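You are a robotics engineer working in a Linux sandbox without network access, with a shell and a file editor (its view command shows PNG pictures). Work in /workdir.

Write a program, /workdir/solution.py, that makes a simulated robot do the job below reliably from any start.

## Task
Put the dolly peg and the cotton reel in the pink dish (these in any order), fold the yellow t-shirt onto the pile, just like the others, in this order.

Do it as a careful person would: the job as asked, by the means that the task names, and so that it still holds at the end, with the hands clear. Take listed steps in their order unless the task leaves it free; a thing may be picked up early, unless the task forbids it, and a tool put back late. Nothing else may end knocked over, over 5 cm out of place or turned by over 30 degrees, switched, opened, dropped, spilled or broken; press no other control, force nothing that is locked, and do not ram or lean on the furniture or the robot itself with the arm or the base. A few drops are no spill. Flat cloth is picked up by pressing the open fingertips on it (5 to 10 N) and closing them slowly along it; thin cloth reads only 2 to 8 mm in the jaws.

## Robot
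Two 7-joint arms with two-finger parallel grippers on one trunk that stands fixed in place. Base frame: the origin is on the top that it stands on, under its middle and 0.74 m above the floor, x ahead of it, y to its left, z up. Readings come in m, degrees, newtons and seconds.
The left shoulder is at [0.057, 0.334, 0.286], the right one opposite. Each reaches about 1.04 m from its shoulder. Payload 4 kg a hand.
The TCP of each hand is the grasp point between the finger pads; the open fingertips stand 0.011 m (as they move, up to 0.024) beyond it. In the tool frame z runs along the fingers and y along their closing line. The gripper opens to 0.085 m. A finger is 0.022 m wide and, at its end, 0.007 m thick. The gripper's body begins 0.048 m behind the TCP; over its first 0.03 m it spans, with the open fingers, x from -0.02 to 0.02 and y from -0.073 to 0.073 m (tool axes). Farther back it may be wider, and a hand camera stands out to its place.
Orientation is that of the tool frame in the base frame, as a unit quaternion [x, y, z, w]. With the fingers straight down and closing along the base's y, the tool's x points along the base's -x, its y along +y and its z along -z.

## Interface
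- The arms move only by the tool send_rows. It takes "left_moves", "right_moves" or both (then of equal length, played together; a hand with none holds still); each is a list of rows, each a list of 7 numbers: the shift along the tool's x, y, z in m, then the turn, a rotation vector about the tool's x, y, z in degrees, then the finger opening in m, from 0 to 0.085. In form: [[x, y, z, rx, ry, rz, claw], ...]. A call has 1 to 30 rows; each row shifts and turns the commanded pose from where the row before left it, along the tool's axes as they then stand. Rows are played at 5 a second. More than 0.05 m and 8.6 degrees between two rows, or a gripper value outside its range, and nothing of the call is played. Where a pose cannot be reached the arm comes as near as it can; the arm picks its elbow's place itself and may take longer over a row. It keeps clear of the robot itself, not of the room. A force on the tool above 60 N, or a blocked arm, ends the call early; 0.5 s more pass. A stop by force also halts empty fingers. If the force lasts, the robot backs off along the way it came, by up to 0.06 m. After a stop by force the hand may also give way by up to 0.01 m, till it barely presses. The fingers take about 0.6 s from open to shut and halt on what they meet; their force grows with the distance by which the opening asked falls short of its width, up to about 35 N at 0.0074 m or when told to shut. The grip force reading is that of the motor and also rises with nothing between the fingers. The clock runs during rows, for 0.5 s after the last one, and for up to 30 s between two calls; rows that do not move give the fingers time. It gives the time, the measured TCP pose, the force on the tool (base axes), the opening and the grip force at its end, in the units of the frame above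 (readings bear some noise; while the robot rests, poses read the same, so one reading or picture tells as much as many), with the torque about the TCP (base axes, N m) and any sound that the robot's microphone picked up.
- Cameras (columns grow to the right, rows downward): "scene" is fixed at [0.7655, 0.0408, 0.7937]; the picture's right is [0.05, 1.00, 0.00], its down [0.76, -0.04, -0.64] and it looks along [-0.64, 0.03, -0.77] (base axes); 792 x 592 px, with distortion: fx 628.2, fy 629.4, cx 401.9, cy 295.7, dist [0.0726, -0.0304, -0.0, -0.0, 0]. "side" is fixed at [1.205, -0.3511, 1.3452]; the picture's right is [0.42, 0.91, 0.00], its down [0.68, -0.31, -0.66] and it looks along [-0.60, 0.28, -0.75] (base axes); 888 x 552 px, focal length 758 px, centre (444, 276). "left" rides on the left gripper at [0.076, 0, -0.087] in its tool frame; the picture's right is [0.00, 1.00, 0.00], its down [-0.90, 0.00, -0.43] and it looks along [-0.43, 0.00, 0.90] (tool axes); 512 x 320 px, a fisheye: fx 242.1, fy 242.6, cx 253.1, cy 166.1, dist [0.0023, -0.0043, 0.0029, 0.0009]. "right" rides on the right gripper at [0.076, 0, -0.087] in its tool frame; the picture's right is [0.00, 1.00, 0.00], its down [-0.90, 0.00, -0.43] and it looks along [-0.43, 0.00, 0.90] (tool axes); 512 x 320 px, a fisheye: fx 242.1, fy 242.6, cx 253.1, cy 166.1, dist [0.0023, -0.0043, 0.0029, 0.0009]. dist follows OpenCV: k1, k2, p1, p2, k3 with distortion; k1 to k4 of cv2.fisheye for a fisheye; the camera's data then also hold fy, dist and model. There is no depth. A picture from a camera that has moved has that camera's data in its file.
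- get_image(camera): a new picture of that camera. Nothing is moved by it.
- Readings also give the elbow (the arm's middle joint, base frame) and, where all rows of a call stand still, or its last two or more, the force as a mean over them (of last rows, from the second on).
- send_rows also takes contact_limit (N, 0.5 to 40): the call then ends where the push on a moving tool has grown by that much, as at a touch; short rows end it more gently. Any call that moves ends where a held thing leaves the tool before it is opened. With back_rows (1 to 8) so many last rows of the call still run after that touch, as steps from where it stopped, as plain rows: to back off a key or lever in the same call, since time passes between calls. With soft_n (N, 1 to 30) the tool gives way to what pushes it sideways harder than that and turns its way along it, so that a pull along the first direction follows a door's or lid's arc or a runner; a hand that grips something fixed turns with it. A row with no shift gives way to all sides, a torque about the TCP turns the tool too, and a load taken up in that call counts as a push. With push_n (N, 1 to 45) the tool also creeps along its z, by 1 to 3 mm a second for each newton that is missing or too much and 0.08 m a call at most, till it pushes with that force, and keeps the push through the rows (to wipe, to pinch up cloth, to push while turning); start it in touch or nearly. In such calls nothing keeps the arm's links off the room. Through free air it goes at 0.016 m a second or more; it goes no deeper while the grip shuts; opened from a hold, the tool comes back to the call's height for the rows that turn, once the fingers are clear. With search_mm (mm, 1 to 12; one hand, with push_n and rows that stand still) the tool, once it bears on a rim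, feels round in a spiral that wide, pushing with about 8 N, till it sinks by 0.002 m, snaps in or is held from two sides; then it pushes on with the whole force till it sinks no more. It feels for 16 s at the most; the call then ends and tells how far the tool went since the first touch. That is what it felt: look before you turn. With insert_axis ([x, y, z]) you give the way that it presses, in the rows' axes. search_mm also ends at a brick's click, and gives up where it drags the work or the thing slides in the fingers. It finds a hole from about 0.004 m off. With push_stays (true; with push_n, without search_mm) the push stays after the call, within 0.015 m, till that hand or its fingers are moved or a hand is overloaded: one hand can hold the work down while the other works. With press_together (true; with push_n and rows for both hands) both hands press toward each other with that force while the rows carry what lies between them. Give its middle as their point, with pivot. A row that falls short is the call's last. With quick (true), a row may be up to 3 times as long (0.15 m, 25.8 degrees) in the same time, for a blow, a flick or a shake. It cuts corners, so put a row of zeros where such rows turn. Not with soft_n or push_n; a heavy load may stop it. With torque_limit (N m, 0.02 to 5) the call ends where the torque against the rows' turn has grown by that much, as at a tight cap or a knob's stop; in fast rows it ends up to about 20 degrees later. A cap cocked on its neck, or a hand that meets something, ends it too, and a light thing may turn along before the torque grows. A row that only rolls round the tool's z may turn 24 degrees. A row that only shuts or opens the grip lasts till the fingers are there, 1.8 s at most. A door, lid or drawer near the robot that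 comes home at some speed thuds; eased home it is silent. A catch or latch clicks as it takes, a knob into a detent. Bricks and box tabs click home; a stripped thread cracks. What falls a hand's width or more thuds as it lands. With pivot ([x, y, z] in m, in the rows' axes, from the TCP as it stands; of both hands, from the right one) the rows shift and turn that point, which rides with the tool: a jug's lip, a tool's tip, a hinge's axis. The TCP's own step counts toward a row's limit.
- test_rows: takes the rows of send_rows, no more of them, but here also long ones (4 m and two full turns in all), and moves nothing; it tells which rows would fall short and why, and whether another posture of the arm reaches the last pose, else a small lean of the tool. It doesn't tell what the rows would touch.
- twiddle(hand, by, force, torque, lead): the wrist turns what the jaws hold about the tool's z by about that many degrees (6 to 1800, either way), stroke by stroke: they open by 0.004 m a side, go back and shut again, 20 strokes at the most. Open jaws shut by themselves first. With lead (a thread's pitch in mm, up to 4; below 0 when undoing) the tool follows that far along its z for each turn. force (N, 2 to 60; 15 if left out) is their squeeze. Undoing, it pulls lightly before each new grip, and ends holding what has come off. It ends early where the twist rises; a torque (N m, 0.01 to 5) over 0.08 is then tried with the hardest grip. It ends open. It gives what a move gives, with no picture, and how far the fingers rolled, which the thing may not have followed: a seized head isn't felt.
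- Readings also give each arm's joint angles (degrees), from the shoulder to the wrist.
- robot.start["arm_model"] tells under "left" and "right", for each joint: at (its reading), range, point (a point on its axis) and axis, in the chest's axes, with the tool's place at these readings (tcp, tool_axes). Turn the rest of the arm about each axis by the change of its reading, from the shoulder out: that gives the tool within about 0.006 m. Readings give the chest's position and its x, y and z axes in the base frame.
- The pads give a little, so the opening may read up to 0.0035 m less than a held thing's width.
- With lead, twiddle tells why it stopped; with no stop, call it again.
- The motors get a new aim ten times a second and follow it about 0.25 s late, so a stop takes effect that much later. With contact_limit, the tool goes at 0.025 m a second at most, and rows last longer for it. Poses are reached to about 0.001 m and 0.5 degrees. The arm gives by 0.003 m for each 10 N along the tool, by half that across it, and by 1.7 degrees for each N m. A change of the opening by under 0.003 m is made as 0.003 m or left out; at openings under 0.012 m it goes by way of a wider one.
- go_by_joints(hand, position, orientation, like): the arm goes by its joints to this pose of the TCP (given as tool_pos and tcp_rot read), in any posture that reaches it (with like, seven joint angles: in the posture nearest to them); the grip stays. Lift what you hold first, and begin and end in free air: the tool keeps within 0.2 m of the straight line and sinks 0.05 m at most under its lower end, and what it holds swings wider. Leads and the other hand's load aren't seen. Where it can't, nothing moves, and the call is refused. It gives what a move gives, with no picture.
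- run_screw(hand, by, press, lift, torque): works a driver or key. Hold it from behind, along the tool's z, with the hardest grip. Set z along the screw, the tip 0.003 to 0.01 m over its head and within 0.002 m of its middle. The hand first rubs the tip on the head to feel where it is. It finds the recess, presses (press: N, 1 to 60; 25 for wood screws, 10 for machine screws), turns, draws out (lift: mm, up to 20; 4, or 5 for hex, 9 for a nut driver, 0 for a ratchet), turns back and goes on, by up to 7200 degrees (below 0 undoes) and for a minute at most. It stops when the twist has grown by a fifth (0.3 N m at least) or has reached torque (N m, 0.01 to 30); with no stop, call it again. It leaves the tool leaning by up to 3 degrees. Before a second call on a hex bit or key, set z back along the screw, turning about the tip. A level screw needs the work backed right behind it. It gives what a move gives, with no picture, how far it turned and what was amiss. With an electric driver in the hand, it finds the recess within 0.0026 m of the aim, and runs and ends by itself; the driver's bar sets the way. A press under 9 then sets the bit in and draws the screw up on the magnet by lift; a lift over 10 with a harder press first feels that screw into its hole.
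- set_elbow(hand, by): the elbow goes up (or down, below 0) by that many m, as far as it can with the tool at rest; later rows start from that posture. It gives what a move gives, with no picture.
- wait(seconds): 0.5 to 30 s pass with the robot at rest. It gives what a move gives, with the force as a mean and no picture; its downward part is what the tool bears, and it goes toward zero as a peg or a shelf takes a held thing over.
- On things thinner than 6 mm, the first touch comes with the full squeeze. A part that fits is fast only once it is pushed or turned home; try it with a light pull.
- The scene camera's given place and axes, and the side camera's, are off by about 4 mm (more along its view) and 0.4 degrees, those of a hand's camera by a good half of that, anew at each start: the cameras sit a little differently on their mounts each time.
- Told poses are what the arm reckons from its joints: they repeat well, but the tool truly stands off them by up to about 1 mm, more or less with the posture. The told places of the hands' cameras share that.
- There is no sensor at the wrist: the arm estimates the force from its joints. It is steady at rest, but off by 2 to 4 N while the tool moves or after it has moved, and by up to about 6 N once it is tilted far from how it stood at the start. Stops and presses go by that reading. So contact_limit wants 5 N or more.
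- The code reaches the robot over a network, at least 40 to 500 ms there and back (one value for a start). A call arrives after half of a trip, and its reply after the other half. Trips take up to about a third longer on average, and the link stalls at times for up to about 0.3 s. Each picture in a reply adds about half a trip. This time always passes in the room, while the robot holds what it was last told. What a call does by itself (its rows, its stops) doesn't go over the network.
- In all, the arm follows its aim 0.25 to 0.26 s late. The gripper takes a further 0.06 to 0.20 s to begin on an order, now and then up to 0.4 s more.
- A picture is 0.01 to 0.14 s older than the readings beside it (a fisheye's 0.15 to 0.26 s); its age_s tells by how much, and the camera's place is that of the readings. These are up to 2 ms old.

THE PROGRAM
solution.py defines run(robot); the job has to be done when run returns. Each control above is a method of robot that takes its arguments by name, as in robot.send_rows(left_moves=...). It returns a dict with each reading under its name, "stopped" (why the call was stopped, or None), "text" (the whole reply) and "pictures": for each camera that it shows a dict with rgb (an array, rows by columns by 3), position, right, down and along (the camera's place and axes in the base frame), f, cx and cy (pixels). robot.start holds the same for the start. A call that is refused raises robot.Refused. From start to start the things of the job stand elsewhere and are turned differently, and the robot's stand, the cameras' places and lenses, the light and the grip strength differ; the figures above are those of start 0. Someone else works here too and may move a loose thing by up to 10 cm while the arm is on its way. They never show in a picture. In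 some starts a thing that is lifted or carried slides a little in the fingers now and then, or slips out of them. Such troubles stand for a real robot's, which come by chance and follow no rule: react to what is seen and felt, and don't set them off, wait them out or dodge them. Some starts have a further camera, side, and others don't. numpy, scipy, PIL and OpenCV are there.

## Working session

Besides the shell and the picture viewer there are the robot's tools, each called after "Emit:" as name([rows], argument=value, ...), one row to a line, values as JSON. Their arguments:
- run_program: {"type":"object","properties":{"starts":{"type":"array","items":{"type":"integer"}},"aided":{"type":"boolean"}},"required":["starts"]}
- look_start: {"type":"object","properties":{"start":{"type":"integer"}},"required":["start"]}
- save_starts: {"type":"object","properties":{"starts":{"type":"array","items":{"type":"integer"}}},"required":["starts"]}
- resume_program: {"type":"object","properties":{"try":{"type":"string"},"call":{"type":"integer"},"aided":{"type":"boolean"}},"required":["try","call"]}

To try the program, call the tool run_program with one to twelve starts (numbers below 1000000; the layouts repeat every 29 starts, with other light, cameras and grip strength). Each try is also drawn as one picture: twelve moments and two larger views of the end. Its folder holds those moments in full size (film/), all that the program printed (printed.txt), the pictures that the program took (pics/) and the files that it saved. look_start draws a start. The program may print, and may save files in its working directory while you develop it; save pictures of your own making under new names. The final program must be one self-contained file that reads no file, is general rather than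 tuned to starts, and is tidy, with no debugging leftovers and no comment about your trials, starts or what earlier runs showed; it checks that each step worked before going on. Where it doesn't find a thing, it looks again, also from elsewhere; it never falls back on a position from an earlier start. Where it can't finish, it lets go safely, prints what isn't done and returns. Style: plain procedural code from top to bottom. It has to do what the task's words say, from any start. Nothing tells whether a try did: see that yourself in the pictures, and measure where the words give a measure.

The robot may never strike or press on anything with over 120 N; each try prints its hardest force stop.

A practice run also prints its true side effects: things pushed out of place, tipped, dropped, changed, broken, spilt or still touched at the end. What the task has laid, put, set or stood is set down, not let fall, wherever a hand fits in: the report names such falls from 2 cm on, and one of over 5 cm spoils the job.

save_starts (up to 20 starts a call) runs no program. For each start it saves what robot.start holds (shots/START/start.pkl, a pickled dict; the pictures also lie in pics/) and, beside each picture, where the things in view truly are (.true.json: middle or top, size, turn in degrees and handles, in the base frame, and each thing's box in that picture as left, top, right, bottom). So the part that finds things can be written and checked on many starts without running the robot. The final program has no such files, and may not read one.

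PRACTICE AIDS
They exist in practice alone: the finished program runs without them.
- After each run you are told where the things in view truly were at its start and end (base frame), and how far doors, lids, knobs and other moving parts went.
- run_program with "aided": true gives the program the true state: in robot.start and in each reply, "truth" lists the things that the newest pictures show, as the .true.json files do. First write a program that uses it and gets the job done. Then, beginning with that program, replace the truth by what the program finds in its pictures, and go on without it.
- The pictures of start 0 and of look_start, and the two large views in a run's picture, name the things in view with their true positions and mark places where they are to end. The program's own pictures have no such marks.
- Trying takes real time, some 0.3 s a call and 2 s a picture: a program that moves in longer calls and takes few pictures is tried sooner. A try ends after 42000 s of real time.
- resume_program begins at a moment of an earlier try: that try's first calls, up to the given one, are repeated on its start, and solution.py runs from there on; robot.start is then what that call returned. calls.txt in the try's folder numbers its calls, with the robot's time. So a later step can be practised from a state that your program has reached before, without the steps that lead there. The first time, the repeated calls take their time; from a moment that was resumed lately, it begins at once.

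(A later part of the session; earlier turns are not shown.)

```bash
cd /workdir; cat sol/2_sight.py; cat sol/3_things.py
```

```text
# ---------------------------------------------------------------- seeing

# Hue from, hue to (0 to 180) and least saturation, once the table is made grey.
COLOURS = {"yellow": (19, 34, 140), "pink": (150, 178, 45), "teal": (70, 96, 70),
           "blue": (97, 125, 55), "wood": (8, 28, 50), "any": (0, 180, 60)}
TABLE_SIZE = (0.71, 1.39)


def pixels_of(picture, points):
    """Where points fall in a hand camera's picture, and whether they are in view."""
    ray = points - np.asarray(picture["position"], np.float32)
    x, y, z = (ray @ np.asarray(picture[axis], np.float32) for axis in ("right", "down", "along"))
    off = np.hypot(x, y) + 1e-9
    angle = np.arctan2(off, z)
    scale = angle * np.polyval([*picture["dist"][::-1], 1], angle ** 2) / off
    column, row = x * scale * picture["f"] + picture["cx"], y * scale * picture["fy"] + picture["cy"]
    height, width = picture["rgb"].shape[:2]
    seen = (angle < 1.05) & (column > 1) & (column < width - 2) & (row > 1) & (row < height - 2)
    return column.astype(np.float32), row.astype(np.float32), seen


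def take_picture(robot, hand):
    """A hand camera's picture with the table made grey and the robot's own parts marked."""
    picture = dict(robot.get_image(camera=hand)["pictures"][hand])
    rgb = picture["rgb"].astype(np.float32)
    if hand not in now["gain"]:
        patch = np.stack(np.meshgrid(np.arange(0.12, 0.43, 0.01), SIDE[hand] * np.arange(-0.2, 0.38, 0.01), [0]), -1)
        column, row, seen = pixels_of(picture, patch.reshape(-1, 3))
        samples = rgb[row[seen].astype(int), column[seen].astype(int)]
        dimmest = samples.min(axis=1)
        now["gain"][hand] = 190 / np.median(samples[dimmest >= np.percentile(dimmest, 75)], axis=0)
    picture["rgb"] = np.clip(rgb * now["gain"][hand], 0, 255).astype(np.uint8)
    hsv = cv2.cvtColor(cv2.blur(picture["rgb"], (3, 3)), cv2.COLOR_RGB2HSV)
    hidden = (hsv[..., 2] < 75) & (hsv[..., 1] < 110)
    _, labels = cv2.connectedComponents(cv2.morphologyEx(hidden.astype(np.uint8), cv2.MORPH_OPEN, np.ones((3, 3))))
    hidden = cv2.dilate((hidden & np.isin(labels, labels[-3][labels[-3] > 0])).astype(np.uint8), np.ones((7, 7)))
    pose, half = now[hand], width_in(hand) / 2
    for sign in (1, -1):
        finger = np.array([[x, sign * y, z] for x in (-0.013, 0.013) for y in (half - 0.002, half + 0.011)
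                           for z in (0.002, -0.05)])
        column, row, _ = pixels_of(picture, pose[:3] + rotation(pose).apply(finger))
        cv2.fillConvexPoly(hidden, cv2.convexHull(np.c_[column, row].astype(np.int32)), 1)
    balls = np.r_[skeleton(OTHER[hand], now[OTHER[hand]])[0], skeleton(hand, pose)[0, 15:]]
    for centre, radius in zip(balls, np.r_[RADII, RADII[15:]]):
        ray = centre - picture["position"]
        if ray @ picture["along"] > 0.2 * np.linalg.norm(ray):
            side = np.cross(ray, picture["down"])
            rim = np.array([side, np.cross(ray, side)])
            rim = unit(np.arange(0, 6.28, 0.4)).T @ (rim / np.linalg.norm(rim, axis=1)[:, None])
            column, row, _ = pixels_of(picture, centre + 1.1 * radius * rim)
            cv2.fillPoly(hidden, [np.c_[column, row].astype(np.int32)], 1)
    picture["hidden"] = hidden
    return picture


def from_above(picture, centre, reach, height, cell):
    """The picture laid onto a level plane around a centre; rows run along x, columns along y."""
    reach = np.broadcast_to(reach, 2)
    x, y = (np.arange(c - r, c + r, cell, dtype=np.float32) for c, r in zip(centre, reach))
    points = np.stack(np.broadcast_arrays(x[:, None], y[None], np.float32(height)), axis=-1)
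    column, row, seen = pixels_of(picture, points)
    rgb = cv2.remap(picture["rgb"], column, row, cv2.INTER_LINEAR)
    seen &= cv2.remap(picture["hidden"], column, row, cv2.INTER_NEAREST) == 0
    low, high = now["table"]
    on_table = ((points[..., :2] > low) & (points[..., :2] < high)).all(axis=-1)
    return {"rgb": rgb, "hsv": cv2.cvtColor(rgb, cv2.COLOR_RGB2HSV), "xy": points[..., :2],
            "seen": seen, "known": seen & on_table, "cell": cell}


def coloured(view, *names):
    hue, saturation, value = np.moveaxis(view["hsv"], -1, 0)
    mask = np.zeros(hue.shape, bool)
    for name in names:
        first, last, least = COLOURS[name]
        mask |= (hue >= first) & (hue <= last) & (saturation >= least)
    return mask & (value > 35) & (saturation > 125 - 0.4 * value) & view["known"]


def grown(view, mask, by):
    size = 2 * max(int(round(abs(by) / view["cell"])), 1) + 1
    disc = cv2.getStructuringElement(cv2.MORPH_ELLIPSE, (size, size))
    return (cv2.dilate if by > 0 else cv2.erode)(mask.astype(np.uint8), disc) > 0


def blobs(view, mask, least_area):
    """The connected parts of a mask that are large enough, largest first."""
    count, labels, stats, _ = cv2.connectedComponentsWithStats(mask.astype(np.uint8))
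    order = sorted(range(1, count), key=lambda k: -stats[k, cv2.CC_STAT_AREA])
    return [labels == k for k in order if stats[k, cv2.CC_STAT_AREA] * view["cell"] ** 2 >= least_area]


def box_of(points):
    """Frame (second axis along the longer side) and size of the least rectangle round points."""
    centre, size, degrees = cv2.minAreaRect(np.asarray(points * 1000, np.float32))
    angle = np.radians(degrees + (90 if size[1] > size[0] else 0))
    return (np.array(centre) / 1000, angle), np.sort(size) / 1000


def painted(view, outline):
    """The mask of an outline given in base coordinates."""
    mask = np.zeros(view["known"].shape, np.uint8)
    corners = (outline - view["xy"][0, 0])[:, ::-1] / view["cell"]
    return cv2.fillPoly(mask, [np.round(corners * 8).astype(np.int32)], 1, shift=3) > 0


def overlap(view, mask, outline):
    shape = painted(view, outline) & view["known"]
    return (shape & mask).sum() / max((shape | mask).sum(), 1)


def match(view, mask, outline, angles, traced=0):
    """The frame in which an outline covers a mask best, and how well (up to 1).

    With traced, only the rim along so many of the outline's first points counts.
    """
    cell = view["cell"]
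    evidence = cv2.GaussianBlur(np.where(mask, 1.0, -1.0 * view["known"]).astype(np.float32), (0, 0), 0.004 / cell)
    best = (-np.inf, None)
    for angle in angles:
        corners = place((np.zeros(2), angle), outline) / cell
        low = np.floor(corners.min(axis=0) - 0.03 / cell)
        stamp, rim = np.zeros((2, *(corners.max(axis=0) + 0.03 / cell - low + 1).astype(int)), np.uint8)
        corners = np.round((corners - low)[:, ::-1] * 8).astype(np.int32)
        stamp = cv2.fillPoly(stamp, [corners], 255, cv2.LINE_AA, 3).astype(np.float32) / 255
        if traced:
            stamp = (2 * stamp - 1) * cv2.polylines(rim, [corners[:traced]], False, 1, int(0.05 / cell), shift=3)
        score = cv2.filter2D(evidence, -1, stamp / np.abs(stamp).sum(), anchor=(0, 0), borderType=cv2.BORDER_CONSTANT)
        spot = np.unravel_index(np.argmax(score), score.shape)
        if score[spot] > best[0]:
            best = (score[spot], (view["xy"][spot] - low * cell, angle))
    return best[1], best[0] if traced else overlap(view, mask, place(best[1], outline))


def edge_profile(views, axis, band):
    """Places along an axis and how sharp a long, straight edge runs across each."""
    profiles = []
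    for view in views:
        shade = cv2.GaussianBlur(np.log(view["rgb"].astype(np.float32) + 10), (0, 0), 0.7)
        step = np.roll(shade, 2, axis) - np.roll(shade, -2, axis)
        step -= (np.roll(step, 4, axis) + np.roll(step, -4, axis)) / 2
        plain = grown(view, view["seen"] & ~coloured(view, "yellow", "pink", "teal"), -0.025)
        across = view["xy"][..., 1 - axis]
        usable = plain & (across > band[0]) & (across < band[1])
        median = np.ma.median(np.ma.masked_where(np.dstack([~usable] * 3), step), axis=1 - axis)
        strength = np.ma.sqrt((median ** 2).sum(axis=-1))
        profiles.append(np.ma.masked_where(usable.sum(axis=1 - axis) * view["cell"] < 0.2, strength))
    places = np.moveaxis(views[0]["xy"][..., axis], axis, 0)[:, 0]
    return places.astype(float), np.ma.stack(profiles).mean(axis=0).filled(0)


def measure_table(pictures):
    """Keep the corners of the table's top, and of the room that the arms may use over it."""
    now["table"] = (np.full(2, -np.inf), np.full(2, np.inf))
    views = [from_above(picture, (0.25, 0), (0.5, 1.15), 0, 0.004) for picture in pictures]
    x, sharp = edge_profile(views, 0, (-0.35, 0.35))
    edges = np.flatnonzero((x > 0.3) & (sharp > 0.07))
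    front = x[edges[0] + np.argmax(sharp[edges[0]:edges[0] + 7])] if len(edges) else 0.5
    y, sharp = edge_profile(views, 1, (front - 0.55, front - 0.01))
    pairs = np.sqrt(sharp + 0.01)
    pairs = pairs[:, None] * pairs * (np.abs(y - y[:, None] - TABLE_SIZE[1]) < 0.018) * (y[:, None] < -0.37) * (y > 0.37)
    right, left = y[list(np.unravel_index(np.argmax(pairs), pairs.shape))]
    floor = np.mean([coloured(view, "wood")[view["xy"][..., 0] > front].sum() for view in views]) * 0.004 ** 2
    now["table"] = (np.array([front - TABLE_SIZE[0], right]), np.array([front, left]))
    now["room"] = (now["table"][0] - 0.02, now["table"][1] + [0.25 if floor > 0.02 else 0.02, 0.03])


# ---------------------------------------------------------------- finding things

DISH_SIZE, DISH_RIM = (0.10, 0.15), 0.035
PILE_SIZE, PACKET_SIZE, PILE_TOP = (0.168, 0.208), (0.176, 0.217), 0.042  # its flat top, and its outline
HEIGHT = {"peg": 0.008, "reel": 0.021, "dish": DISH_RIM, "pile": PILE_TOP, "shirt": 0.025}
POSTS = np.concatenate([centre[:2] + 0.052 * unit(np.arange(0, 6.28, 0.3)).T for centre in (*SHOULDER.values(), TRUNK)])


def survey(robot):
    """Raise both hands, measure the table and keep the pictures for finding things."""
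    for hand in sorted(HANDS, key=lambda name: SIDE[name] * now[name][1]):
        stand_up(robot, hand, rest_pose(hand))
    for outward in (False, True):
        low, high = now["table"]
        extent = {"left": high[1], "right": -low[1]}
        ways = {hand: [([0.42, SIDE[hand] * (max(extent[hand] - 0.4, 0.1) if outward else 0.26), 0.38, 0], 0.0)]
                for hand in HANDS}
        move(robot, ways)
        now["pictures"] += [take_picture(robot, hand) for hand in HANDS]
        measure_table(now["pictures"])
    rest(robot, HANDS)


def rest(robot, hands):
    goals = {hand: rest_pose(hand) for hand in hands if np.abs(now[hand] - rest_pose(hand)).max() > 0.02}
    if goals:
        travel(robot, goals)


def spot(picture, name, centre, reach, cell):
    """Frame of a thing in one picture and how fully it shows, or None."""
    view = from_above(picture, centre, reach, HEIGHT[name], cell)
    if name in ("peg", "reel"):
        large = sum(blobs(view, coloured(view, "yellow", "pink", "teal"), 0.003), np.zeros_like(view["known"])) > 0
        mask = coloured(view, "wood", "blue", "yellow") & ~grown(view, large, 0.005)
        mask = grown(view, grown(view, grown(view, mask, 0.003), -0.006), 0.003) & grown(view, view["known"], -0.004)
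        found = []
        for blob in blobs(view, mask, 0.0005):
            frame, size = box_of(view["xy"][blob])
            blue = (blob & coloured(view, "blue")).sum() / blob.sum()
            low, high = now["table"]
            if (frame[0] < low + [0.08, 0.012]).any() or (frame[0] > high - 0.008).any() or size[1] > 0.13:
                continue
            if "dish" in now and gap_to(now["dish"], DISH_SIZE, frame[0]) < 0:
                continue
            if name == "peg" and blue < 0.05 and size[1] > 0.06 and size[0] < 0.03:
                found.append((frame, 1 - abs(size[1] - 0.096) * 10 - abs(size[0] - 0.016) * 20))
            if name == "reel" and 0.022 < size[0] < 0.05 and (blue > 0.05 or size[1] < 0.065):
                found.append((frame, 0.8 + min(blue, 0.2) - abs(size[0] - 0.034) * 20))
        return max(found, key=lambda entry: entry[1], default=None)
    colour = {"dish": "pink", "pile": "teal", "shirt": "yellow"}[name]
    parts = blobs(view, coloured(view, colour), 0.002 if name == "dish" else 0.008)
    if not parts:
        return None
    mask = grown(view, grown(view, parts[0], 0.02), -0.02)
    frame, size = box_of(view["xy"][mask])
    if name == "shirt":
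        return frame, (grown(view, mask, 0.01) & view["known"]).sum() / grown(view, mask, 0.01).sum()
    view = from_above(picture, frame[0], 0.2, HEIGHT[name], 0.002)
    mask = grown(view, grown(view, coloured(view, colour), 0.004), -0.004)
    if name == "dish":
        points = view["xy"][grown(view, mask, -0.003)]
        mask = painted(view, cv2.convexHull(points.astype(np.float32))[:, 0]) & view["known"] | mask if len(points) else mask
    outline = rectangle(DISH_SIZE if name == "dish" else PILE_SIZE)
    frame, _ = match(view, mask, outline, np.radians(np.arange(0, 180, 9)))
    frame, fit = match(view, mask, outline, frame[1] + np.radians(np.arange(-6, 6.1, 1.5)))
    shape = painted(view, place(frame, outline))
    return frame, fit * (shape & view["known"]).sum() / shape.sum()


def look_pose(hand, point, height, other_pose=None):
    """Pose in which a hand's camera stands about that high over a point, and its cost."""
    outward = bearing(point[:2] - SHOULDER[hand][:2])
    poses = []
    for heading in outward + np.radians(np.arange(-90, 91, 15)):
        for lean in ([0.0, 0.0], *(np.radians(tilt) * unit(outward) for tilt in (-30, -15, 15, 30, 45))):
            pose = np.r_[0, 0, 0, heading, lean]
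            gaze, camera = rotation(pose).apply([[-0.2, 0, 0.98], [0.076, 0, -0.111]])
            pose[:3] = np.r_[point[:2], 0] - gaze * height - camera
            poses.append(pose)
    return easiest(hand, poses, other_pose, 0.1 * np.array(poses)[:, 3] ** 2)


def look_at(robot, hand, point, height):
    """A picture from that high over a point; from higher up, or from where the hand is, if it can't get there."""
    for pose, cost in (look_pose(hand, point, height + more) for more in (0, 0.08, 0.16)):
        if cost < 1.5:
            travel(robot, {hand: pose})
            break
    return take_picture(robot, hand)


def nearest_hand(point):
    return "left" if point[1] > 0 else "right"


def find(robot, name):
    """Frame of a thing, from the pictures at hand or from new ones, checked by a near look."""
    low, high = now["table"]
    lookouts = [(x, y) for x in (0.3, 0.08) for y in np.linspace(low[1] + 0.2, high[1] - 0.2, 4)]
    if name in now["last seen"]:
        last = now["last seen"][name]
        lookouts = sorted([last, *lookouts], key=lambda point: np.linalg.norm(point - last))
    pictures = now["pictures"]
    for lookout in [None, *lookouts]:
        if lookout is not None:
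            rest(robot, [OTHER[nearest_hand(lookout)]])
            pictures = [look_at(robot, nearest_hand(lookout), np.array(lookout), 0.45)]
        found = [spot(picture, name, (low + high) / 2, (high - low) / 2, 0.003) for picture in pictures]
        for frame, _ in sorted(filter(None, found), key=lambda entry: -entry[1])[:2]:
            hand = nearest_hand(frame[0])
            rest(robot, [OTHER[hand]])
            for _ in range(3):
                picture = look_at(robot, hand, frame[0], 0.3 if name in ("peg", "reel", "dish") else 0.42)
                near = spot(picture, name, frame[0], 0.25, 0.002)
                if near is None:
                    break
                moved, frame = np.linalg.norm(near[0][0] - frame[0]), near[0]
                log('near', name, near)
                if near[1] > 0.55 and moved < 0.05:
                    now["latest"], now["last seen"][name] = picture, frame[0]
                    return frame
    return None


def find_pile(robot):
    """The pile's frame, with its second axis running from the collar to the fold."""
    frame = find(robot, "pile")
    if frame is None:
        return None
    view = from_above(now["latest"], frame[0], 0.18, PILE_TOP, 0.0015)
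    shade = np.log(view["rgb"][..., 1].astype(np.float32) + 5)
    lines = np.abs(cv2.GaussianBlur(shade, (0, 0), 1.5) - cv2.GaussianBlur(shade, (0, 0), 5))
    inner = grown(view, coloured(view, "teal"), -0.014)
    across, along = np.moveaxis(local(frame, view["xy"]), -1, 0)
    marks = [lines[inner & (np.abs(across) < 0.055) & (sign * along > 0.04)].mean() for sign in (-1, 1)]
    return frame[0], frame[1] + (0 if marks[0] > marks[1] else np.pi)


# ---------------------------------------------------------------- the peg, the reel and the dish

CARRY_HEIGHT = 0.053
# Place in the dish (across, along), opening to come down with, width in the jaws, and height over the dish.
SMALL = {"reel": ((0.017, 0.027), 0.058, 0.031, CARRY_HEIGHT), "peg": ((-0.017, -0.008), 0.042, 0.015, 0.064)}


def level_way(hand, begin, goal):
    """Poses from one to another that keep its pitch, and so keep what is held level."""
    poses = np.array([part_way(hand, begin, goal, share) for share in np.linspace(0, 1, 13)[1:]])
    poses[:, 4:] = (goal[4:] @ unit(goal[3])) * unit(poses[:, 3]).T
    return poses


def plan_carry(name, frame, dish, hands=HANDS):
    """Hand and poses to take a small thing and to set it in the dish, with the same pitch."""
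    view = from_above(now["latest"], frame[0], 0.1, 0.015, 0.004)
    clutter = view["xy"][coloured(view, "any")]
    clutter = clutter[gap_to(frame, (0.03, 0.11) if name == "peg" else (0.055, 0.055), clutter) > 0]
    lying = name == "peg" or coloured(view, "blue")[gap_to(frame, (0.012, 0.012), view["xy"]) < 0].mean() > 0.7
    grasps = [frame[1]] if lying else np.radians(np.arange(0, 180, 15))
    sets = [dish[1]] if name == "peg" else dish[1] + np.radians([60, 75, 90, 105, 120])
    choices = []
    for hand in hands:
        for pitch in np.radians(np.arange(-45, 46, 7.5)):
            takes = level_poses([*frame[0], 0.004], grasps, [pitch])
            fingers = frame[0] + 0.034 * np.array([unit(takes[:, 3] + turn).T for turn in (np.pi / 2, -np.pi / 2)])
            room = np.linalg.norm(fingers[:, :, None] - clutter, axis=-1).min(axis=(0, 2), initial=1)
            idle = rest_pose(OTHER[hand])
            take, cost = easiest(hand, takes, idle, np.maximum(1 - room / 0.025, 0) ** 2 * 2 + 0.02 * takes[:, 3] ** 2)
            puts = level_poses([*place(dish, SMALL[name][0]), 0.009], sets, [pitch])
            put, more = easiest(hand, puts, idle, 0.03 * (puts[:, 3] - take[3]) ** 2)
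            more += 0.5 * strain(hand, level_way(hand, *(at_height(end, CARRY_HEIGHT) for end in (take, put))), idle).max()
            choices.append((cost + more + 0.8 * (hand != nearest_hand(frame[0] + dish[0])), hand, take, put))
    return min(choices, key=lambda choice: choice[0])[1:]


def follow(pose, old, new):
    """A pose carried along with a thing from one frame to another."""
    turn = new[1] - old[1]
    lean = np.linalg.norm(pose[4:]) * unit(bearing(pose[4:]) + turn)
    return np.r_[place(new, local(old, pose[:2])), pose[2], pose[3] + turn, lean]


def same_way(frame, like):
    """A symmetric thing's frame, turned by half a turn if that brings it nearer to another."""
    return frame[0], like[1] + wrap(frame[1] - like[1], np.pi)


def contents(picture, dish):
    """Area of the wood and thread that show inside the dish."""
    view = from_above(picture, dish[0], 0.12, 0.015, 0.0015)
    inside = gap_to(dish, DISH_SIZE, view["xy"]) < -0.004
    log('contents', (grown(view, coloured(view, "wood", "blue", "yellow"), -0.0015) & inside).sum() * view["cell"] ** 2)
    return (grown(view, coloured(view, "wood", "blue", "yellow"), -0.0015) & inside).sum() * view["cell"] ** 2


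def find_dish(robot):
    """Measure the dish anew and keep its frame."""
    frame = None
    if "dish" in now:
        hand = nearest_hand(now["dish"][0])
        now["latest"] = look_at(robot, hand, now["dish"][0], 0.3)
        found = spot(now["latest"], "dish", now["dish"][0], 0.25, 0.002)
        frame = found[0] if found and found[1] > 0.75 else None
    frame = frame or find(robot, "dish")
    if frame is not None:
        now["dish"] = same_way(frame, now.get("dish", frame))
    return frame is not None


def take_small(robot, name, frame):
    """Grasp the peg or the reel; gives the hand and the pose to set it down in, or None."""
    opening, width = SMALL[name][1:3]
    hand, take, put = plan_carry(name, frame, now["dish"])
    rest(robot, [OTHER[hand]])
    for height in (0.13, 0.06):
        move(robot, {hand: [(at_height(take, height), opening)]})
        now["latest"] = take_picture(robot, hand)
        seen = spot(now["latest"], name, frame[0], 0.16, 0.001)
        if seen is None or np.linalg.norm(seen[0][0] - frame[0]) > 0.02:
            return None
        if height > 0.1:
            frame = seen[0]
            _, take, put = plan_carry(name, frame, now["dish"], [hand])
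    if lower(robot, hand, take):
        set_grip(robot, {hand: [0.0, 0.0]})
        if width - 0.008 < width_in(hand) < width + 0.014:
            return hand, put
        set_grip(robot, {hand: [opening]})
    move(robot, {hand: [(at_height(now[hand], 0.13), None)]})
    return None


def set_in_dish(robot, name, hand, put):
    """Carry what the hand holds low over the table and set it down in the dish."""
    width, over = width_in(hand), SMALL[name][3]
    move(robot, {hand: [(at_height(now[hand], CARRY_HEIGHT), None)]}, pace=0.02)
    for height in (over, 0.17, 0.17, 0.17):
        if width_in(hand) < width - 0.007:
            break
        way = level_way(hand, now[hand], at_height(put, height))
        if height == over:
            way[:, 2] = np.interp(gap_to(now["dish"], DISH_SIZE, way[:, :2]), (0.05, 0.08), (over, CARRY_HEIGHT))
        move(robot, {hand: [(pose, None) for pose in way]}, pace=0.03)
        seen = spot(take_picture(robot, hand), "dish", now["dish"][0], 0.3, 0.002)
        if seen and np.linalg.norm(seen[0][0] - now["dish"][0]) < 0.012:
            break
        if seen and seen[1] > 0.5 and height > over:
            dish = same_way(seen[0], now["dish"])
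            put, now["dish"] = follow(put, now["dish"], dish), dish
    for side in (put, np.r_[2 * now["dish"][0] - put[:2], put[2:]]):  # the other side, if something lies in the way
        if width_in(hand) < width - 0.007:
            break
        if np.linalg.norm(now[hand][:3] - at_height(side, over)[:3]) > 0.01:
            move(robot, {hand: [(at_height(now[hand], over), None), (at_height(side, over), None)]}, pace=0.03)
        if lower(robot, hand, side) or now[hand][2] < 0.022:
            break
    set_grip(robot, {hand: [width + 0.011] * 2})
    move(robot, {hand: [(at_height(now[hand], 0.06), None), (at_height(now[hand], 0.13), width + 0.025)]}, pace=0.025)


def put_in_dish(robot, name):
    """Put the peg or the reel in the dish and see that it lies there."""
    for _ in range(6):
        if not find_dish(robot):
            return False
        before = contents(now["latest"], now["dish"])
        frame = find(robot, name)
        if frame is None:
            return False
        held = take_small(robot, name, frame)
        if held:
            set_in_dish(robot, name, *held)
            rest(robot, [held[0]])
            if find_dish(robot) and contents(now["latest"], now["dish"]) > before + 0.0003:
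                return True
        rest(robot, HANDS)
        now["pictures"] = [take_picture(robot, hand) for hand in HANDS] + now["pictures"][2:]
    return False


def dish_way_gap(start, goal, obstacles):
    """Least gap between the dish, sliding from one frame to another, and some points."""
    return min(gap_to((start[0] + share * (goal[0] - start[0]), start[1] + share * (goal[1] - start[1])),
                      DISH_SIZE, obstacles).min() for share in np.linspace(0.15, 1, 7))


def plan_slide(goals, costs):
    """Hand, rim grip and goal for sliding the dish to the best of some frames."""
    dish, choices = now["dish"], []
    for goal, cost in zip(goals, costs):
        for hand in HANDS:
            for rim, along in (((0.047, -0.025), 0), ((-0.047, -0.025), 0), ((0.01, -0.072), np.pi / 2)):
                grips = level_poses([*place(dish, rim), 0.022], [dish[1] + along], np.radians([-30, -15, 0, 15, 30]))
                idle = rest_pose(OTHER[hand])
                middle = ((dish[0] + goal[0]) / 2, (dish[1] + goal[1]) / 2)
                later = sum(strain(hand, [follow(grip, dish, frame) for grip in grips], idle) for frame in (middle, goal))
                grip, total = easiest(hand, grips, idle, later + 0.03 * grips[:, 3] ** 2)
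                choices.append((cost + total + 0.8 * (hand != nearest_hand(dish[0] + goal[0])), hand, grip, goal))
    return min(choices, key=lambda choice: choice[0])[1:]


def slide_dish(robot, goals, costs):
    """Slide the dish by its rim to one of some frames and see that it got there."""
    for _ in range(4):
        hand, grip, goal = plan_slide(goals, costs)
        rest(robot, [OTHER[hand]])
        move(robot, {hand: [(at_height(grip, 0.14), 0.026)]})
        seen = spot(take_picture(robot, hand), "dish", now["dish"][0], 0.25, 0.002)
        if seen and np.linalg.norm(seen[0][0] - now["dish"][0]) < 0.01:
            move(robot, {hand: [(at_height(grip, 0.055), None)]})
            if lower(robot, hand, grip):
                set_grip(robot, {hand: [0.012, 0.0, 0.0]})
                now["dish stood"].append(now["dish"])
                move(robot, {hand: [(raised(follow(grip, now["dish"], goal), 0.001), None)]}, pace=0.018)
                now["dish"] = (goal[0] + now[hand][:2] - follow(grip, now["dish"], goal)[:2], goal[1])
                set_grip(robot, {hand: [0.024] * 2})
            move(robot, {hand: [(at_height(now[hand], 0.07), None), (at_height(now[hand], 0.13), 0.0)]}, pace=0.025)
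        rest(robot, [hand])
        if not find_dish(robot):
            return False
        if np.linalg.norm(now["dish"][0] - goal[0]) < 0.02 and abs(now["dish"][1] - goal[1]) < 0.2:
            return True
    return False


def make_room(robot, zone, shirt):
    """Slide the dish out of a zone (frame and size), clear of the points of the shirt."""
    dish, (low, high) = now["dish"], now["table"]
    rim, corners = rectangle(DISH_SIZE), place(now["pile"], rectangle(PACKET_SIZE))
    if gap_to(*zone, place(dish, rim)).min() > 0.03:
        return True
    obstacles = np.concatenate([shirt, POSTS, *np.linspace(corners, np.roll(corners, 1, axis=0), 12)])
    options = []
    for x in np.arange(0.1, high[0], 0.025):
        for y in np.arange(low[1] + 0.05, high[1], 0.025):
            for turn in np.radians([0, -30, 30, -60, 60, -90, 90]):
                goal = (np.array([x, y]), dish[1] + turn)
                corners = place(goal, rim)
                if (corners > low + 0.012).all() and (corners < high - 0.012).all():
                    clear = min(gap_to(*zone, corners).min(), 0.07)
                    options.append((25 * (0.07 - clear) + np.linalg.norm(goal[0] - dish[0]) + 0.1 * abs(turn), goal))
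    options.sort(key=lambda option: option[0])
    free = []
    for cost, goal in options:
        fresh = all(np.linalg.norm(goal[0] - other[0]) + 0.07 * abs(goal[1] - other[1]) > 0.05 for _, other in free)
        if fresh and dish_way_gap(dish, goal, obstacles) > 0.012:
            free.append((cost, goal))
            if len(free) == 20:
                break
    return bool(free) and slide_dish(robot, [goal for _, goal in free], [cost for cost, _ in free])


def bring_dish_back(robot, shirt=None):
    """Slide the dish back the way it came, unless points of the shirt lie near that way."""
    stops = [now["dish"], *now["dish stood"][::-1]]
    if shirt is not None and any(dish_way_gap(*leg, shirt) < 0.03 for leg in zip(stops, stops[1:])):
        return False
    if len(stops) > 1 and not (find_dish(robot) and all(slide_dish(robot, [stop], [0]) for stop in stops[1:])):
        del now["dish stood"][len(stops) - 1:]
        return False
    now["dish stood"].clear()
    return True
```

```bash
cd /workdir/runs; for s in 60 37 32 51; do echo "== $s"; grep -n "put_on_pile" -A3 019_start$s/log.txt | grep -v "^--" | awk 'NR>0' | grep -A2 "lay_down" | cut -c1-170 | tail -14; done
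```

```text
== 60
689:304 t=798.9 real=15167 carry/lay_down/put_on_pile {'right_moves': 14, 'left_moves': 14}
690-      l [0.2268, 0.0344, 0.085] F[1.3, -1.5, 0.9] o0.0053 g23.1 q[48, 23, 2, 135, -51, 21, -120]
691-      r [0.2855, -0.1027, 0.0856] F[0.2, 3.3, 1.0] o0.0048 g23.5 q[19, 26, -24, 129, 4, 26, 78]
692:305 t=0.0 real=15177 show/lay_down/put_on_pile/fold_shirt {'camera': 'scene'}
693-SHOW down {'centre': [0.302, 0.011, 0.057], 'own_corners': [[0.261, -0.087, 0.081], [0.225, 0.018, 0.045], [0.294, 0.031, 0.046], [0.263, -0.006, 0.052]], 'neck': [0.
694:306 t=801.2 real=15259 let_go/lay_down/put_on_pile {'left_moves': 1, 'right_moves': 1}
695-      l [0.2267, 0.0345, 0.0854] F[0.2, -0.6, 0.6] o0.03 g0.1 q[48, 23, 2, 135, -51, 21, -120]
696-      r [0.2855, -0.1018, 0.085] F[-0.3, 2.3, -1.3] o0.0296 g0.0 q[19, 26, -24, 128, 4, 26, 78]
697:307 t=802.7 real=15301 let_go/lay_down/put_on_pile {'left_moves': 4, 'right_moves': 4}
698-      l [0.1884, 0.0207, 0.1951] F[-0.1, -0.7, 0.2] o0.03 g0.1 q[69, 5, 16, 128, -25, 39, -157]
699-      r [0.2458, -0.134, 0.1948] F[-0.3, 0.6, -0.6] o0.03 g0.0 q[8, 5, -30, 127, -8, 48, 89]
== 37
750:330 t=890.3 real=16396 carry/lay_down/put_on_pile {'right_moves': 15, 'left_moves': 15}
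751-      l [0.1876, 0.1342, 0.0853] F[1.2, 0.3, 1.2] o0.0037 g26.8 q[27, 24, -9, 137, -25, 32, -85]
752-      r [0.1252, 0.0128, 0.0868] F[1.2, 0.3, 2.5] o0.0052 g26.8 q[67, 23, -14, 134, 24, 12, -30]
753:331 t=0.0 real=16412 show/lay_down/put_on_pile/fold_shirt {'camera': 'side'}
754-SHOW down {'centre': [0.222, 0.063, 0.056], 'own_corners': [[0.121, 0.045, 0.078], [0.165, 0.132, 0.058], [0.184, 0.053, 0.046], [0.201, 0.126, 0.053]], 'neck': [0.16
755:332 t=892.3 real=16488 let_go/lay_down/put_on_pile {'left_moves': 1, 'right_moves': 1}
756-      l [0.1873, 0.1351, 0.0866] F[-0.3, -0.7, -1.0] o0.0303 g0.0 q[27, 23, -9, 137, -25, 32, -84]
757-      r [0.1248, 0.0128, 0.0858] F[-0.4, 0.0, 1.0] o0.0303 g0.1 q[68, 23, -14, 134, 24, 12, -30]
758:333 t=894.3 real=16564 let_go/lay_down/put_on_pile {'left_moves': 6, 'right_moves': 6}
759-      l [0.1607, 0.1483, 0.1951] F[0.3, -0.2, -1.2] o0.0303 g0.1 q[33, 10, -5, 126, -16, 65, -100]
760-      r [0.0983, 0.0112, 0.194] F[1.8, -0.6, -1.8] o0.0303 g0.2 q[3, 24, -75, 128, 2, 30, -3]
== 32
454:188 t=453.9 real=7569 carry/lay_down/put_on_pile {'right_moves': 15, 'left_moves': 15}
455-      l [0.1467, 0.6171, 0.0848] F[-1.2, -2.8, 1.3] o0.0067 g9.5 q[-47, 32, 38, 121, -26, 48, 44]
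456-      r [0.068, 0.4934, 0.0821] F[0.7, 1.5, -1.9] o0.0064 g23.9 q[68, 77, -22, 36, -32, 53, 5]
--
459:189 t=0.0 real=7580 show/lay_down/put_on_pile/fold_shirt {'camera': 'side'}
460-SHOW down {'centre': [0.145, 0.522, 0.056], 'own_corners': [[0.082, 0.517, 0.088], [0.136, 0.596, 0.081], [0.138, 0.545, 0.048], [0.175, 0.558, 0.062]], 'neck': [0.11
461:190 t=455.4 real=7655 let_go/lay_down/put_on_pile {'left_moves': 1, 'right_moves': 1}
462-      l [0.1476, 0.6173, 0.0854] F[0.1, 1.3, 0.1] o0.0301 g0.1 q[-47, 32, 38, 121, -26, 48, 44]
463-      r [0.064, 0.4923, 0.0794] F[-3.3, 1.0, 1.3] o0.0307 g0.1 q[68, 77, -23, 36, -32, 54, 5]
--
467:191 t=457.2 real=7723 let_go/lay_down/put_on_pile {'left_moves': 5, 'right_moves': 5}
468-      l [0.1059, 0.6521, 0.1957] F[-0.2, 0.6, -1.5] o0.0301 g0.0 q[-48, 22, 46, 109, -15, 68, 42]
469-      r [0.0658, 0.481, 0.1874] F[-1.8, 0.3, -1.7] o0.0304 g0.2 q[65, 67, -25, 42, -34, 55, 3]
== 51
547:228 t=507.2 real=10688 carry/lay_down/put_on_pile {'right_moves': 14, 'left_moves': 14}
548-      l [0.2875, 0.6764, 0.0871] F[2.9, -0.5, 3.6] o0.0048 g38.6 q[-52, 32, 6, 109, -2, 40, -24]
549-      r [0.2544, 0.5248, 0.0804] F[0.2, -0.7, 1.4] o0.0024 g38.6 q[71, 70, -10, 40, -5, 33, 15]
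550:229 t=0.0 real=10694 show/lay_down/put_on_pile/fold_shirt {'camera': 'scene'}
551-SHOW down {'centre': [0.343, 0.613, 0.056], 'own_corners': [[0.249, 0.565, 0.058], [0.275, 0.672, 0.061], [0.317, 0.586, 0.047], [0.302, 0.64, 0.056]], 'neck': [0.284
552:230 t=509.2 real=10792 let_go/lay_down/put_on_pile {'left_moves': 1, 'right_moves': 1}
553-      l [0.287, 0.6778, 0.0866] F[0.4, 0.4, 3.1] o0.0297 g0.1 q[-52, 32, 6, 109, -2, 40, -24]
554-      r [0.2543, 0.5247, 0.0802] F[-0.7, -1.4, 0.8] o0.0304 g0.1 q[71, 70, -10, 40, -5, 33, 15]
555:231 t=510.7 real=10847 let_go/lay_down/put_on_pile {'left_moves': 4, 'right_moves': 4}
556-      l [0.2389, 0.684, 0.197] F[0.5, 1.8, 0.1] o0.0297 g0.1 q[-56, 20, 7, 104, -1, 57, -19]
557-      r [0.2052, 0.4995, 0.1906] F[-0.1, -2.3, 0.0] o0.0304 g0.0 q[75, 57, -6, 49, -6, 37, 10]
```

```bash
cd /workdir/runs; grep -n "STOP" -B4 019_start32/log.txt | cut -c1-200 | head -40; cat 019_start32/printed.txt | tail -5 | cut -c1-400; cat ../tmp/fin.py
```

```text
51-26 t=0.0 real=210 take_picture/set_in_dish/put_in_dish {'camera': 'right'}
52-   STRAIN right 1.71 1 / 2 [-0.019 -0.142  0.009  0.969 -0.297 -0.432]
53-27 t=60.0 real=223 lower/set_in_dish/put_in_dish {'right_moves': 1, 'contact_limit': 8}
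54-      r [-0.0123, -0.1318, 0.0307] F[0.9, 1.5, 1.7] o0.0307 g28.7 q[74, 42, -18, 129, -8, 36, -27]
55:      STOP stopped in row 1 (right hand): the force on the tool changed by as much as was asked; the commanded pose now lies on the row's line, as far along as the tool got
--
388-      r [0.1881, -0.121, 0.1521] F[-1.0, 1.5, -2.2] o0.0294 g0.1 q[74, 13, 2, 128, 14, 50, -74]
389-   STRAIN right 1.93 6 / 7 [ 0.46 -0.26  0.36  0.    0.    0.  ]
390-171 t=407.4 real=6373 travel/rest/find {'right_moves': 15}
391-      r [0.3337, -0.2094, 0.2782] F[-1.2, 0.9, -0.7] o0.0 g23.1 q[83, -30, 39, 135, 34, 45, -60]
392:      STOP stopped in row 9 (right hand): the arm was blocked (upper arm on something outside); the commanded pose is now the measured one
--
923-      # stops so far: 1
924-312 t=748.2 real=12947 carry/lay_flat/spread {'left_moves': 30, 'right_moves': 30}
925-      l [0.3536, 0.148, 0.5805] F[0.1, 0.2, 0.2] o0.0006 g0.1 q[37, -2, 0, 60, 7, 105, 55]
926-      r [0.3637, -0.183, 0.4899] F[-1.9, 0.9, -0.8] o0.0032 g10.4 q[49, 3, 28, 70, -4, 105, -112]
927:      STOP stopped in row 17 (left hand): the held thing left the tool; the commanded pose is now the measured one
  File "solution.py", line 1480, in call
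    if _time.time() - _T0 > V.get('limit', 7000): raise TimeoutError
                                                  ^^^^^^^^^^^^^^^^^^
TimeoutError

import glob,sys,subprocess,re
# fin.py batch size starts which : first 'end' (or k-th) pictures
b=sys.argv[1];args=[]
for n in sys.argv[3].split(','):
    shows=[l.split()[1:3] for l in open(f'/workdir/runs/{b}_start{n}/log.txt') if l.startswith('SHOW')]
    vs=[]
    for w in sys.argv[4].split(','):
        t=w.endswith('*');w=w.rstrip('*');tag,k=w.split(':')
        idx=[i+1 for i,s in enumerate(shows) if s[0]==tag and (tag!='end' or s[1] not in('spread','brush'))] if tag not in('spread','brush') else [i+1 for i,s in enumerate(shows) if s[1]==tag]
        if idx and -len(idx)<=int(k)<len(idx): vs.append(str(idx[int(k)])+('t' if t else ''))
    if vs: args.append(n+':'+','.join(vs))
subprocess.run(['python','cams.py',b,sys.argv[2],*args],stdout=subprocess.DEVNULL)
```

```bash
cd /workdir/runs; sed -n 372,400p 019_start32/log.txt | cut -c1-220; cd ../tmp; python fin.py 019 300 60,32,37,39 'folded:1*,down:-1,end:0,end:0*'
```

```text
165 t=393.2 real=5990 press_and_shut/pinch/fold_in_half {'right_moves': 20, 'left_moves': 20}
      l [0.3332, 0.2144, 0.0351] F[-0.8, 0.6, 0.1] o0.04 g0.0 q[29, 32, 11, 131, -20, 23, -2]
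      r [0.188, 0.2183, 0.0371] F[-0.2, 1.2, -1.9] o0.04 g0.1 q[84, 46, 0, 94, 25, 32, -73]
166 t=397.0 real=6112 press_and_shut/pinch/fold_in_half {'right_moves': 4, 'left_moves': 4, 'push_n': 8}
      l [0.3334, 0.2137, 0.0283] F[-0.9, 0.1, 5.9] o0.0038 g28.5 q[29, 33, 10, 131, -20, 21, -2]
      r [0.1929, 0.2214, 0.0291] F[0.1, 0.8, 7.7] o0.0035 g28.5 q[84, 48, 0, 93, 25, 32, -73]
167 t=400.7 real=6256 carry/lay_down/fold_in_half {'right_moves': 15, 'left_moves': 15}
      l [0.3428, -0.0755, 0.0449] F[-0.2, 0.6, 2.5] o0.0038 g29.1 q[56, 49, 10, 84, -18, 60, -38]
      r [0.1933, -0.0833, 0.0435] F[-0.4, 3.1, 0.3] o0.0035 g28.5 q[76, 30, 6, 135, 20, 19, -82]
168 t=0.0 real=6264 show/lay_down/fold_in_half/fold_shirt {'camera': 'side'}
SHOW down {'centre': [0.26, -0.027, 0.013], 'own_corners': [[0.226, -0.074, 0.038], [0.324, -0.064, 0.029], [0.267, -0.058, 0.016], [0.301, -0.054, 0.004]], 'neck': [0.264, -0.135, 0.002], 'lies_open': 0.26, 'top_z': 0.0
169 t=402.1 real=6313 let_go/lay_down/fold_in_half {'left_moves': 1, 'right_moves': 1}
      l [0.3427, -0.0757, 0.045] F[-0.4, 1.3, 1.9] o0.0294 g0.0 q[56, 49, 10, 84, -18, 60, -38]
      r [0.1927, -0.0836, 0.0431] F[0.1, 3.7, -0.9] o0.0294 g0.2 q[76, 30, 6, 135, 20, 19, -82]
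170 t=404.3 real=6364 let_go/lay_down/fold_in_half {'left_moves': 4, 'right_moves': 4}
      l [0.3528, -0.1276, 0.1544] F[-0.1, -0.2, 1.2] o0.0301 g0.1 q[58, 47, 11, 66, -16, 79, -46]
      r [0.1881, -0.121, 0.1521] F[-1.0, 1.5, -2.2] o0.0294 g0.1 q[74, 13, 2, 128, 14, 50, -74]
   STRAIN right 1.93 6 / 7 [ 0.46 -0.26  0.36  0.    0.    0.  ]
171 t=407.4 real=6373 travel/rest/find {'right_moves': 15}
      r [0.3337, -0.2094, 0.2782] F[-1.2, 0.9, -0.7] o0.0 g23.1 q[83, -30, 39, 135, 34, 45, -60]
      STOP stopped in row 9 (right hand): the arm was blocked (upper arm on something outside); the commanded pose is now the measured one
      # the right upper arm leant on something, up to 47 N
      # hardest press of base, trunk or arm so far: 36 N
      # stops so far: 1
      # stopped in row 9 (right hand): the arm was blocked (upper arm on something outside); the commanded pose is now the measured one
172 t=411.7 real=6385 stand_up/travel/rest/find {'hand': 'right'}
      r [0.4602, -0.2599, 0.3839] F[-0.1, 2.0, -0.4] o0.0 g23.6 q[19, 12, 12, 78, -2, 89, -8]
      # the right upper arm leant on something, up to 12 N
      # hardest press of base, trunk or arm so far: 36 N
```

View /workdir/tmp/o.png

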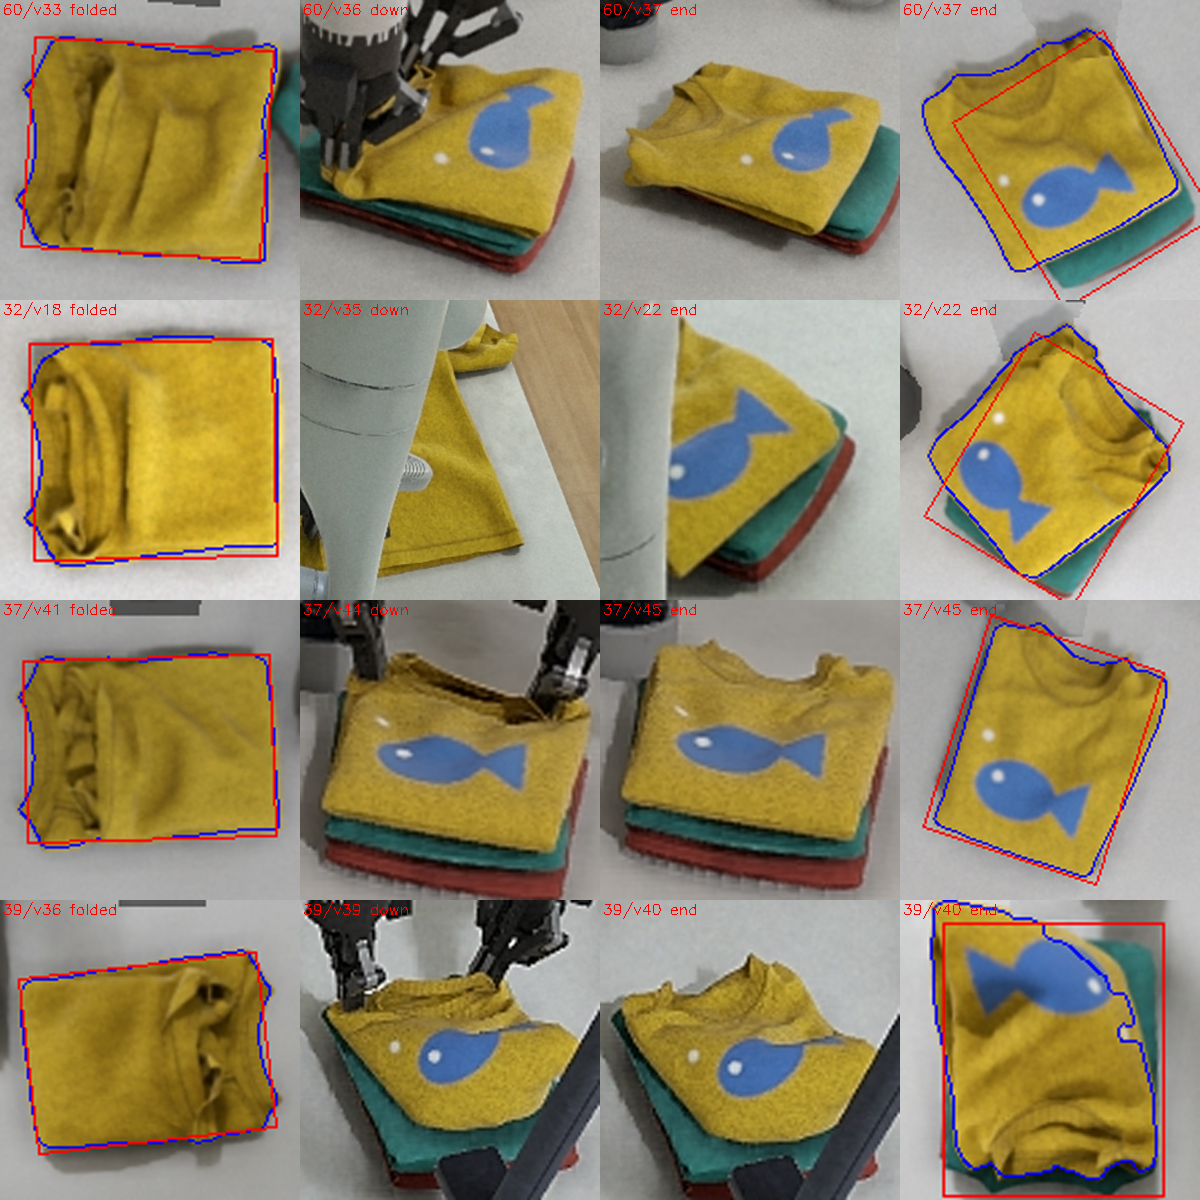

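```bash
cd /workdir/runs; n=$(grep -n "^pair" 019_start33/log.txt | tail -1 | cut -d: -f1); grep -n "^pile" 019_start33/log.txt; sed -n "$((n-3)),$((n+62))p" 019_start33/log.txt | cut -c1-200 | grep -v "^SHOW\|show/"
```

```text
116:pile [ 0.248 -0.028] 14.999999999999998 work [ 0.25  -0.391]
spots [-0.07  -0.075  0.077 -0.074] 0.1927281459798622 0.2061127526406181
pair 2.40 left [ 0.231 -0.3    0.012 -4.452  0.282 -0.358] -> [ 0.213 -0.111  0.062 -1.309] right [ 0.371 -0.344  0.012  0.156 -0.028  0.178] -> [0.177 0.031 0.062 1.833]
221 t=625.0 real=11903 press_and_shut/pinch/put_on_pile {'left_moves': 30, 'right_moves': 30}
      l [0.2502, -0.2397, 0.1412] F[0.3, 0.0, 0.4] o0.0619 g0.0 q[51, 44, -43, 93, 60, 46, 109]
      r [0.3668, -0.3356, 0.1394] F[-0.5, 1.3, 0.2] o0.0616 g0.0 q[13, 17, 28, 125, -24, 45, 40]
222 t=627.1 real=11924 press_and_shut/pinch/put_on_pile {'left_moves': 5, 'right_moves': 5}
      l [0.2248, -0.2916, 0.0394] F[0.0, -0.8, 0.7] o0.0619 g0.0 q[60, 56, -37, 90, 78, 41, 116]
      r [0.3711, -0.3483, 0.0376] F[-0.6, 0.1, -1.2] o0.0616 g0.1 q[-1, 33, 17, 129, -40, 30, 61]
223 t=632.5 real=12163 press_and_shut/pinch/put_on_pile {'left_moves': 4, 'right_moves': 4, 'push_n': 8}
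      l [0.2337, -0.2995, 0.0286] F[1.8, -0.2, 8.5] o0.0047 g32.8 q[60, 58, -36, 88, 79, 41, 115]
      r [0.3707, -0.345, 0.0281] F[-1.4, 2.0, 9.1] o0.0047 g32.7 q[-2, 35, 15, 129, -42, 28, 63]
224 t=634.4 real=12247 carry/put_on_pile/fold_shirt {'left_moves': 4, 'right_moves': 4}
      l [0.2473, -0.2236, 0.103] F[2.7, -1.6, 0.3] o0.0047 g32.5 q[54, 51, -44, 85, 55, 58, 116]
      r [0.3937, -0.2739, 0.1058] F[-2.4, 2.3, -0.2] o0.0044 g33.0 q[34, 26, 38, 123, -29, 42, 22]
225 t=0.0 real=12269 take_picture/put_on_pile/fold_shirt {'camera': 'left'}
226 t=0.0 real=12296 take_picture/put_on_pile/fold_shirt {'camera': 'right'}
228 t=639.6 real=12442 carry/put_on_pile/fold_shirt {'left_moves': 29, 'right_moves': 29}
      l [0.2801, -0.155, 0.2833] F[3.3, -1.2, 0.4] o0.0047 g32.7 q[45, 33, -42, 75, 29, 76, 84]
      r [0.4312, -0.1318, 0.2802] F[-2.8, 0.5, -2.2] o0.0044 g32.9 q[42, 22, 36, 91, -27, 80, 11]
      # left hand out of reach, approached as far as the arm can: row 10 (row 10: the arm would meet the other arm; short by 0.001 m and 4.0 degrees)
229 t=644.5 real=12616 carry/put_on_pile/fold_shirt {'left_moves': 19, 'right_moves': 19}
      l [0.3857, -0.0771, 0.2711] F[-1.1, 2.1, 2.1] o0.0044 g32.1 q[74, 52, -2, 58, 47, 107, -3]
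      r [0.3585, 0.0697, 0.2791] F[-0.9, -3.9, -2.7] o0.0039 g33.0 q[57, 12, 13, 106, -22, 40, 74]
shift 0.20752191929493144
231 t=648.7 real=12771 carry/lay_down/put_on_pile {'left_moves': 13, 'right_moves': 13}
      l [0.2065, -0.1149, 0.0859] F[-0.8, 2.3, 1.2] o0.0044 g33.0 q[66, 38, -18, 100, 29, 46, -26]
      r [0.1904, 0.0262, 0.0842] F[1.1, 0.1, 1.1] o0.0039 g32.9 q[53, 35, 4, 114, -37, 48, 84]
233 t=651.5 real=12873 let_go/lay_down/put_on_pile {'left_moves': 1, 'right_moves': 1}
      l [0.2061, -0.1154, 0.0865] F[1.5, 0.0, 0.9] o0.0304 g0.0 q[66, 38, -18, 101, 29, 46, -26]
      r [0.1906, 0.0267, 0.0841] F[0.5, 3.0, 0.0] o0.0299 g0.0 q[53, 35, 4, 114, -37, 48, 84]
234 t=653.4 real=12922 let_go/lay_down/put_on_pile {'left_moves': 4, 'right_moves': 4}
      l [0.1515, -0.1286, 0.1966] F[0.3, -0.2, 0.4] o0.0304 g0.0 q[70, 30, -22, 92, 23, 64, -26]
      r [0.1608, 0.0059, 0.1939] F[0.4, 0.8, -1.4] o0.0299 g0.1 q[56, 19, 6, 114, -31, 61, 73]
   STRAIN right 6.86 3 / 10 [ 0.177 -0.     0.204  1.363 -0.321  0.064]
   STRAIN left 6.86 3 / 10 [ 0.232 -0.011  0.22  -0.962  0.121  0.486]
235 t=658.1 real=12940 travel/look_over/lies_neatly {'right_moves': 29, 'left_moves': 29}
      l [0.222, -0.0334, 0.2463] F[-10.4, -31.7, 6.3] o0.0 g24.0 q[68, 34, -15, 79, 20, 95, -30]
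      r [0.1924, 0.0099, 0.2291] F[10.6, 30.6, -3.6] o0.0 g26.2 q[21, 31, -51, 97, 4, 72, 7]
      # left hand out of reach, approached as far as the arm can: row 6 (row 6: the arm would meet the other arm; short by 0.012 m and 8.0 degrees)
236 t=659.5 real=12948 travel/look_over/lies_neatly {'right_moves': 23, 'left_moves': 23}
      l [0.2288, -0.0337, 0.2449] F[-9.4, -38.6, 6.2] o0.0 g24.1 q[66, 28, -15, 86, 20, 85, -31]
      r [0.1983, 0.0198, 0.2287] F[10.1, 40.3, -3.6] o0.0 g26.1 q[22, 32, -49, 95, 3, 73, 4]
      # left hand out of reach, approached as far as the arm can: row 2 (row 2: the arm would meet the other arm; short by 0.014 m and 7.0 degrees)
237 t=660.6 real=12953 travel/look_over/lies_neatly {'right_moves': 22, 'left_moves': 22}
      l [0.2297, -0.0364, 0.2444] F[-8.7, -39.3, 5.9] o0.0 g23.6 q[66, 28, -15, 87, 21, 84, -31]
      r [0.1984, 0.0176, 0.2282] F[9.6, 41.4, -5.2] o0.0 g25.7 q[22, 33, -49, 95, 2, 73, 4]
      # left hand out of reach, approached as far as the arm can: row 1 (row 1: the arm would meet the other arm; short by 0.017 m and 7.0 degrees)
238 t=661.6 real=12959 travel/look_over/lies_neatly {'right_moves': 21, 'left_moves': 21}
      l [0.2317, -0.0372, 0.2446] F[-8.1, -40.0, 7.2] o0.0 g23.8 q[66, 27, -15, 87, 20, 83, -31]
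      r [0.1997, 0.0186, 0.2284] F[9.1, 41.1, -5.3] o0.0 g25.4 q[22, 34, -48, 94, 2, 74, 3]
      # left hand out of reach, approached as far as the arm can: row 1 (row 1: the arm would meet the other arm; short by 0.016 m and 7.0 degrees)
239 t=663.2 real=12967 travel/look_over/lies_neatly {'right_moves': 21, 'left_moves': 21}
      l [0.2346, -0.0395, 0.2448] F[0.0, -0.4, 1.7] o0.0 g24.5 q[66, 27, -16, 87, 21, 82, -31]
      r [0.2008, 0.0184, 0.2279] F[-2.2, 3.7, -0.7] o0.0 g25.6 q[24, 35, -47, 92, 2, 77, 2]
      STOP stopped in row 2 (left hand): the arm was blocked (hand on the other arm); the commanded pose is now the measured one
      # left hand out of reach, approached as far as the arm can: row 1 (row 1: the arm would meet the other arm; short by 0.014 m and 6.0 degrees)
      # stops so far: 1
      # stopped in row 2 (left hand): the arm was blocked (hand on the other arm); the commanded pose is now the measured one
```

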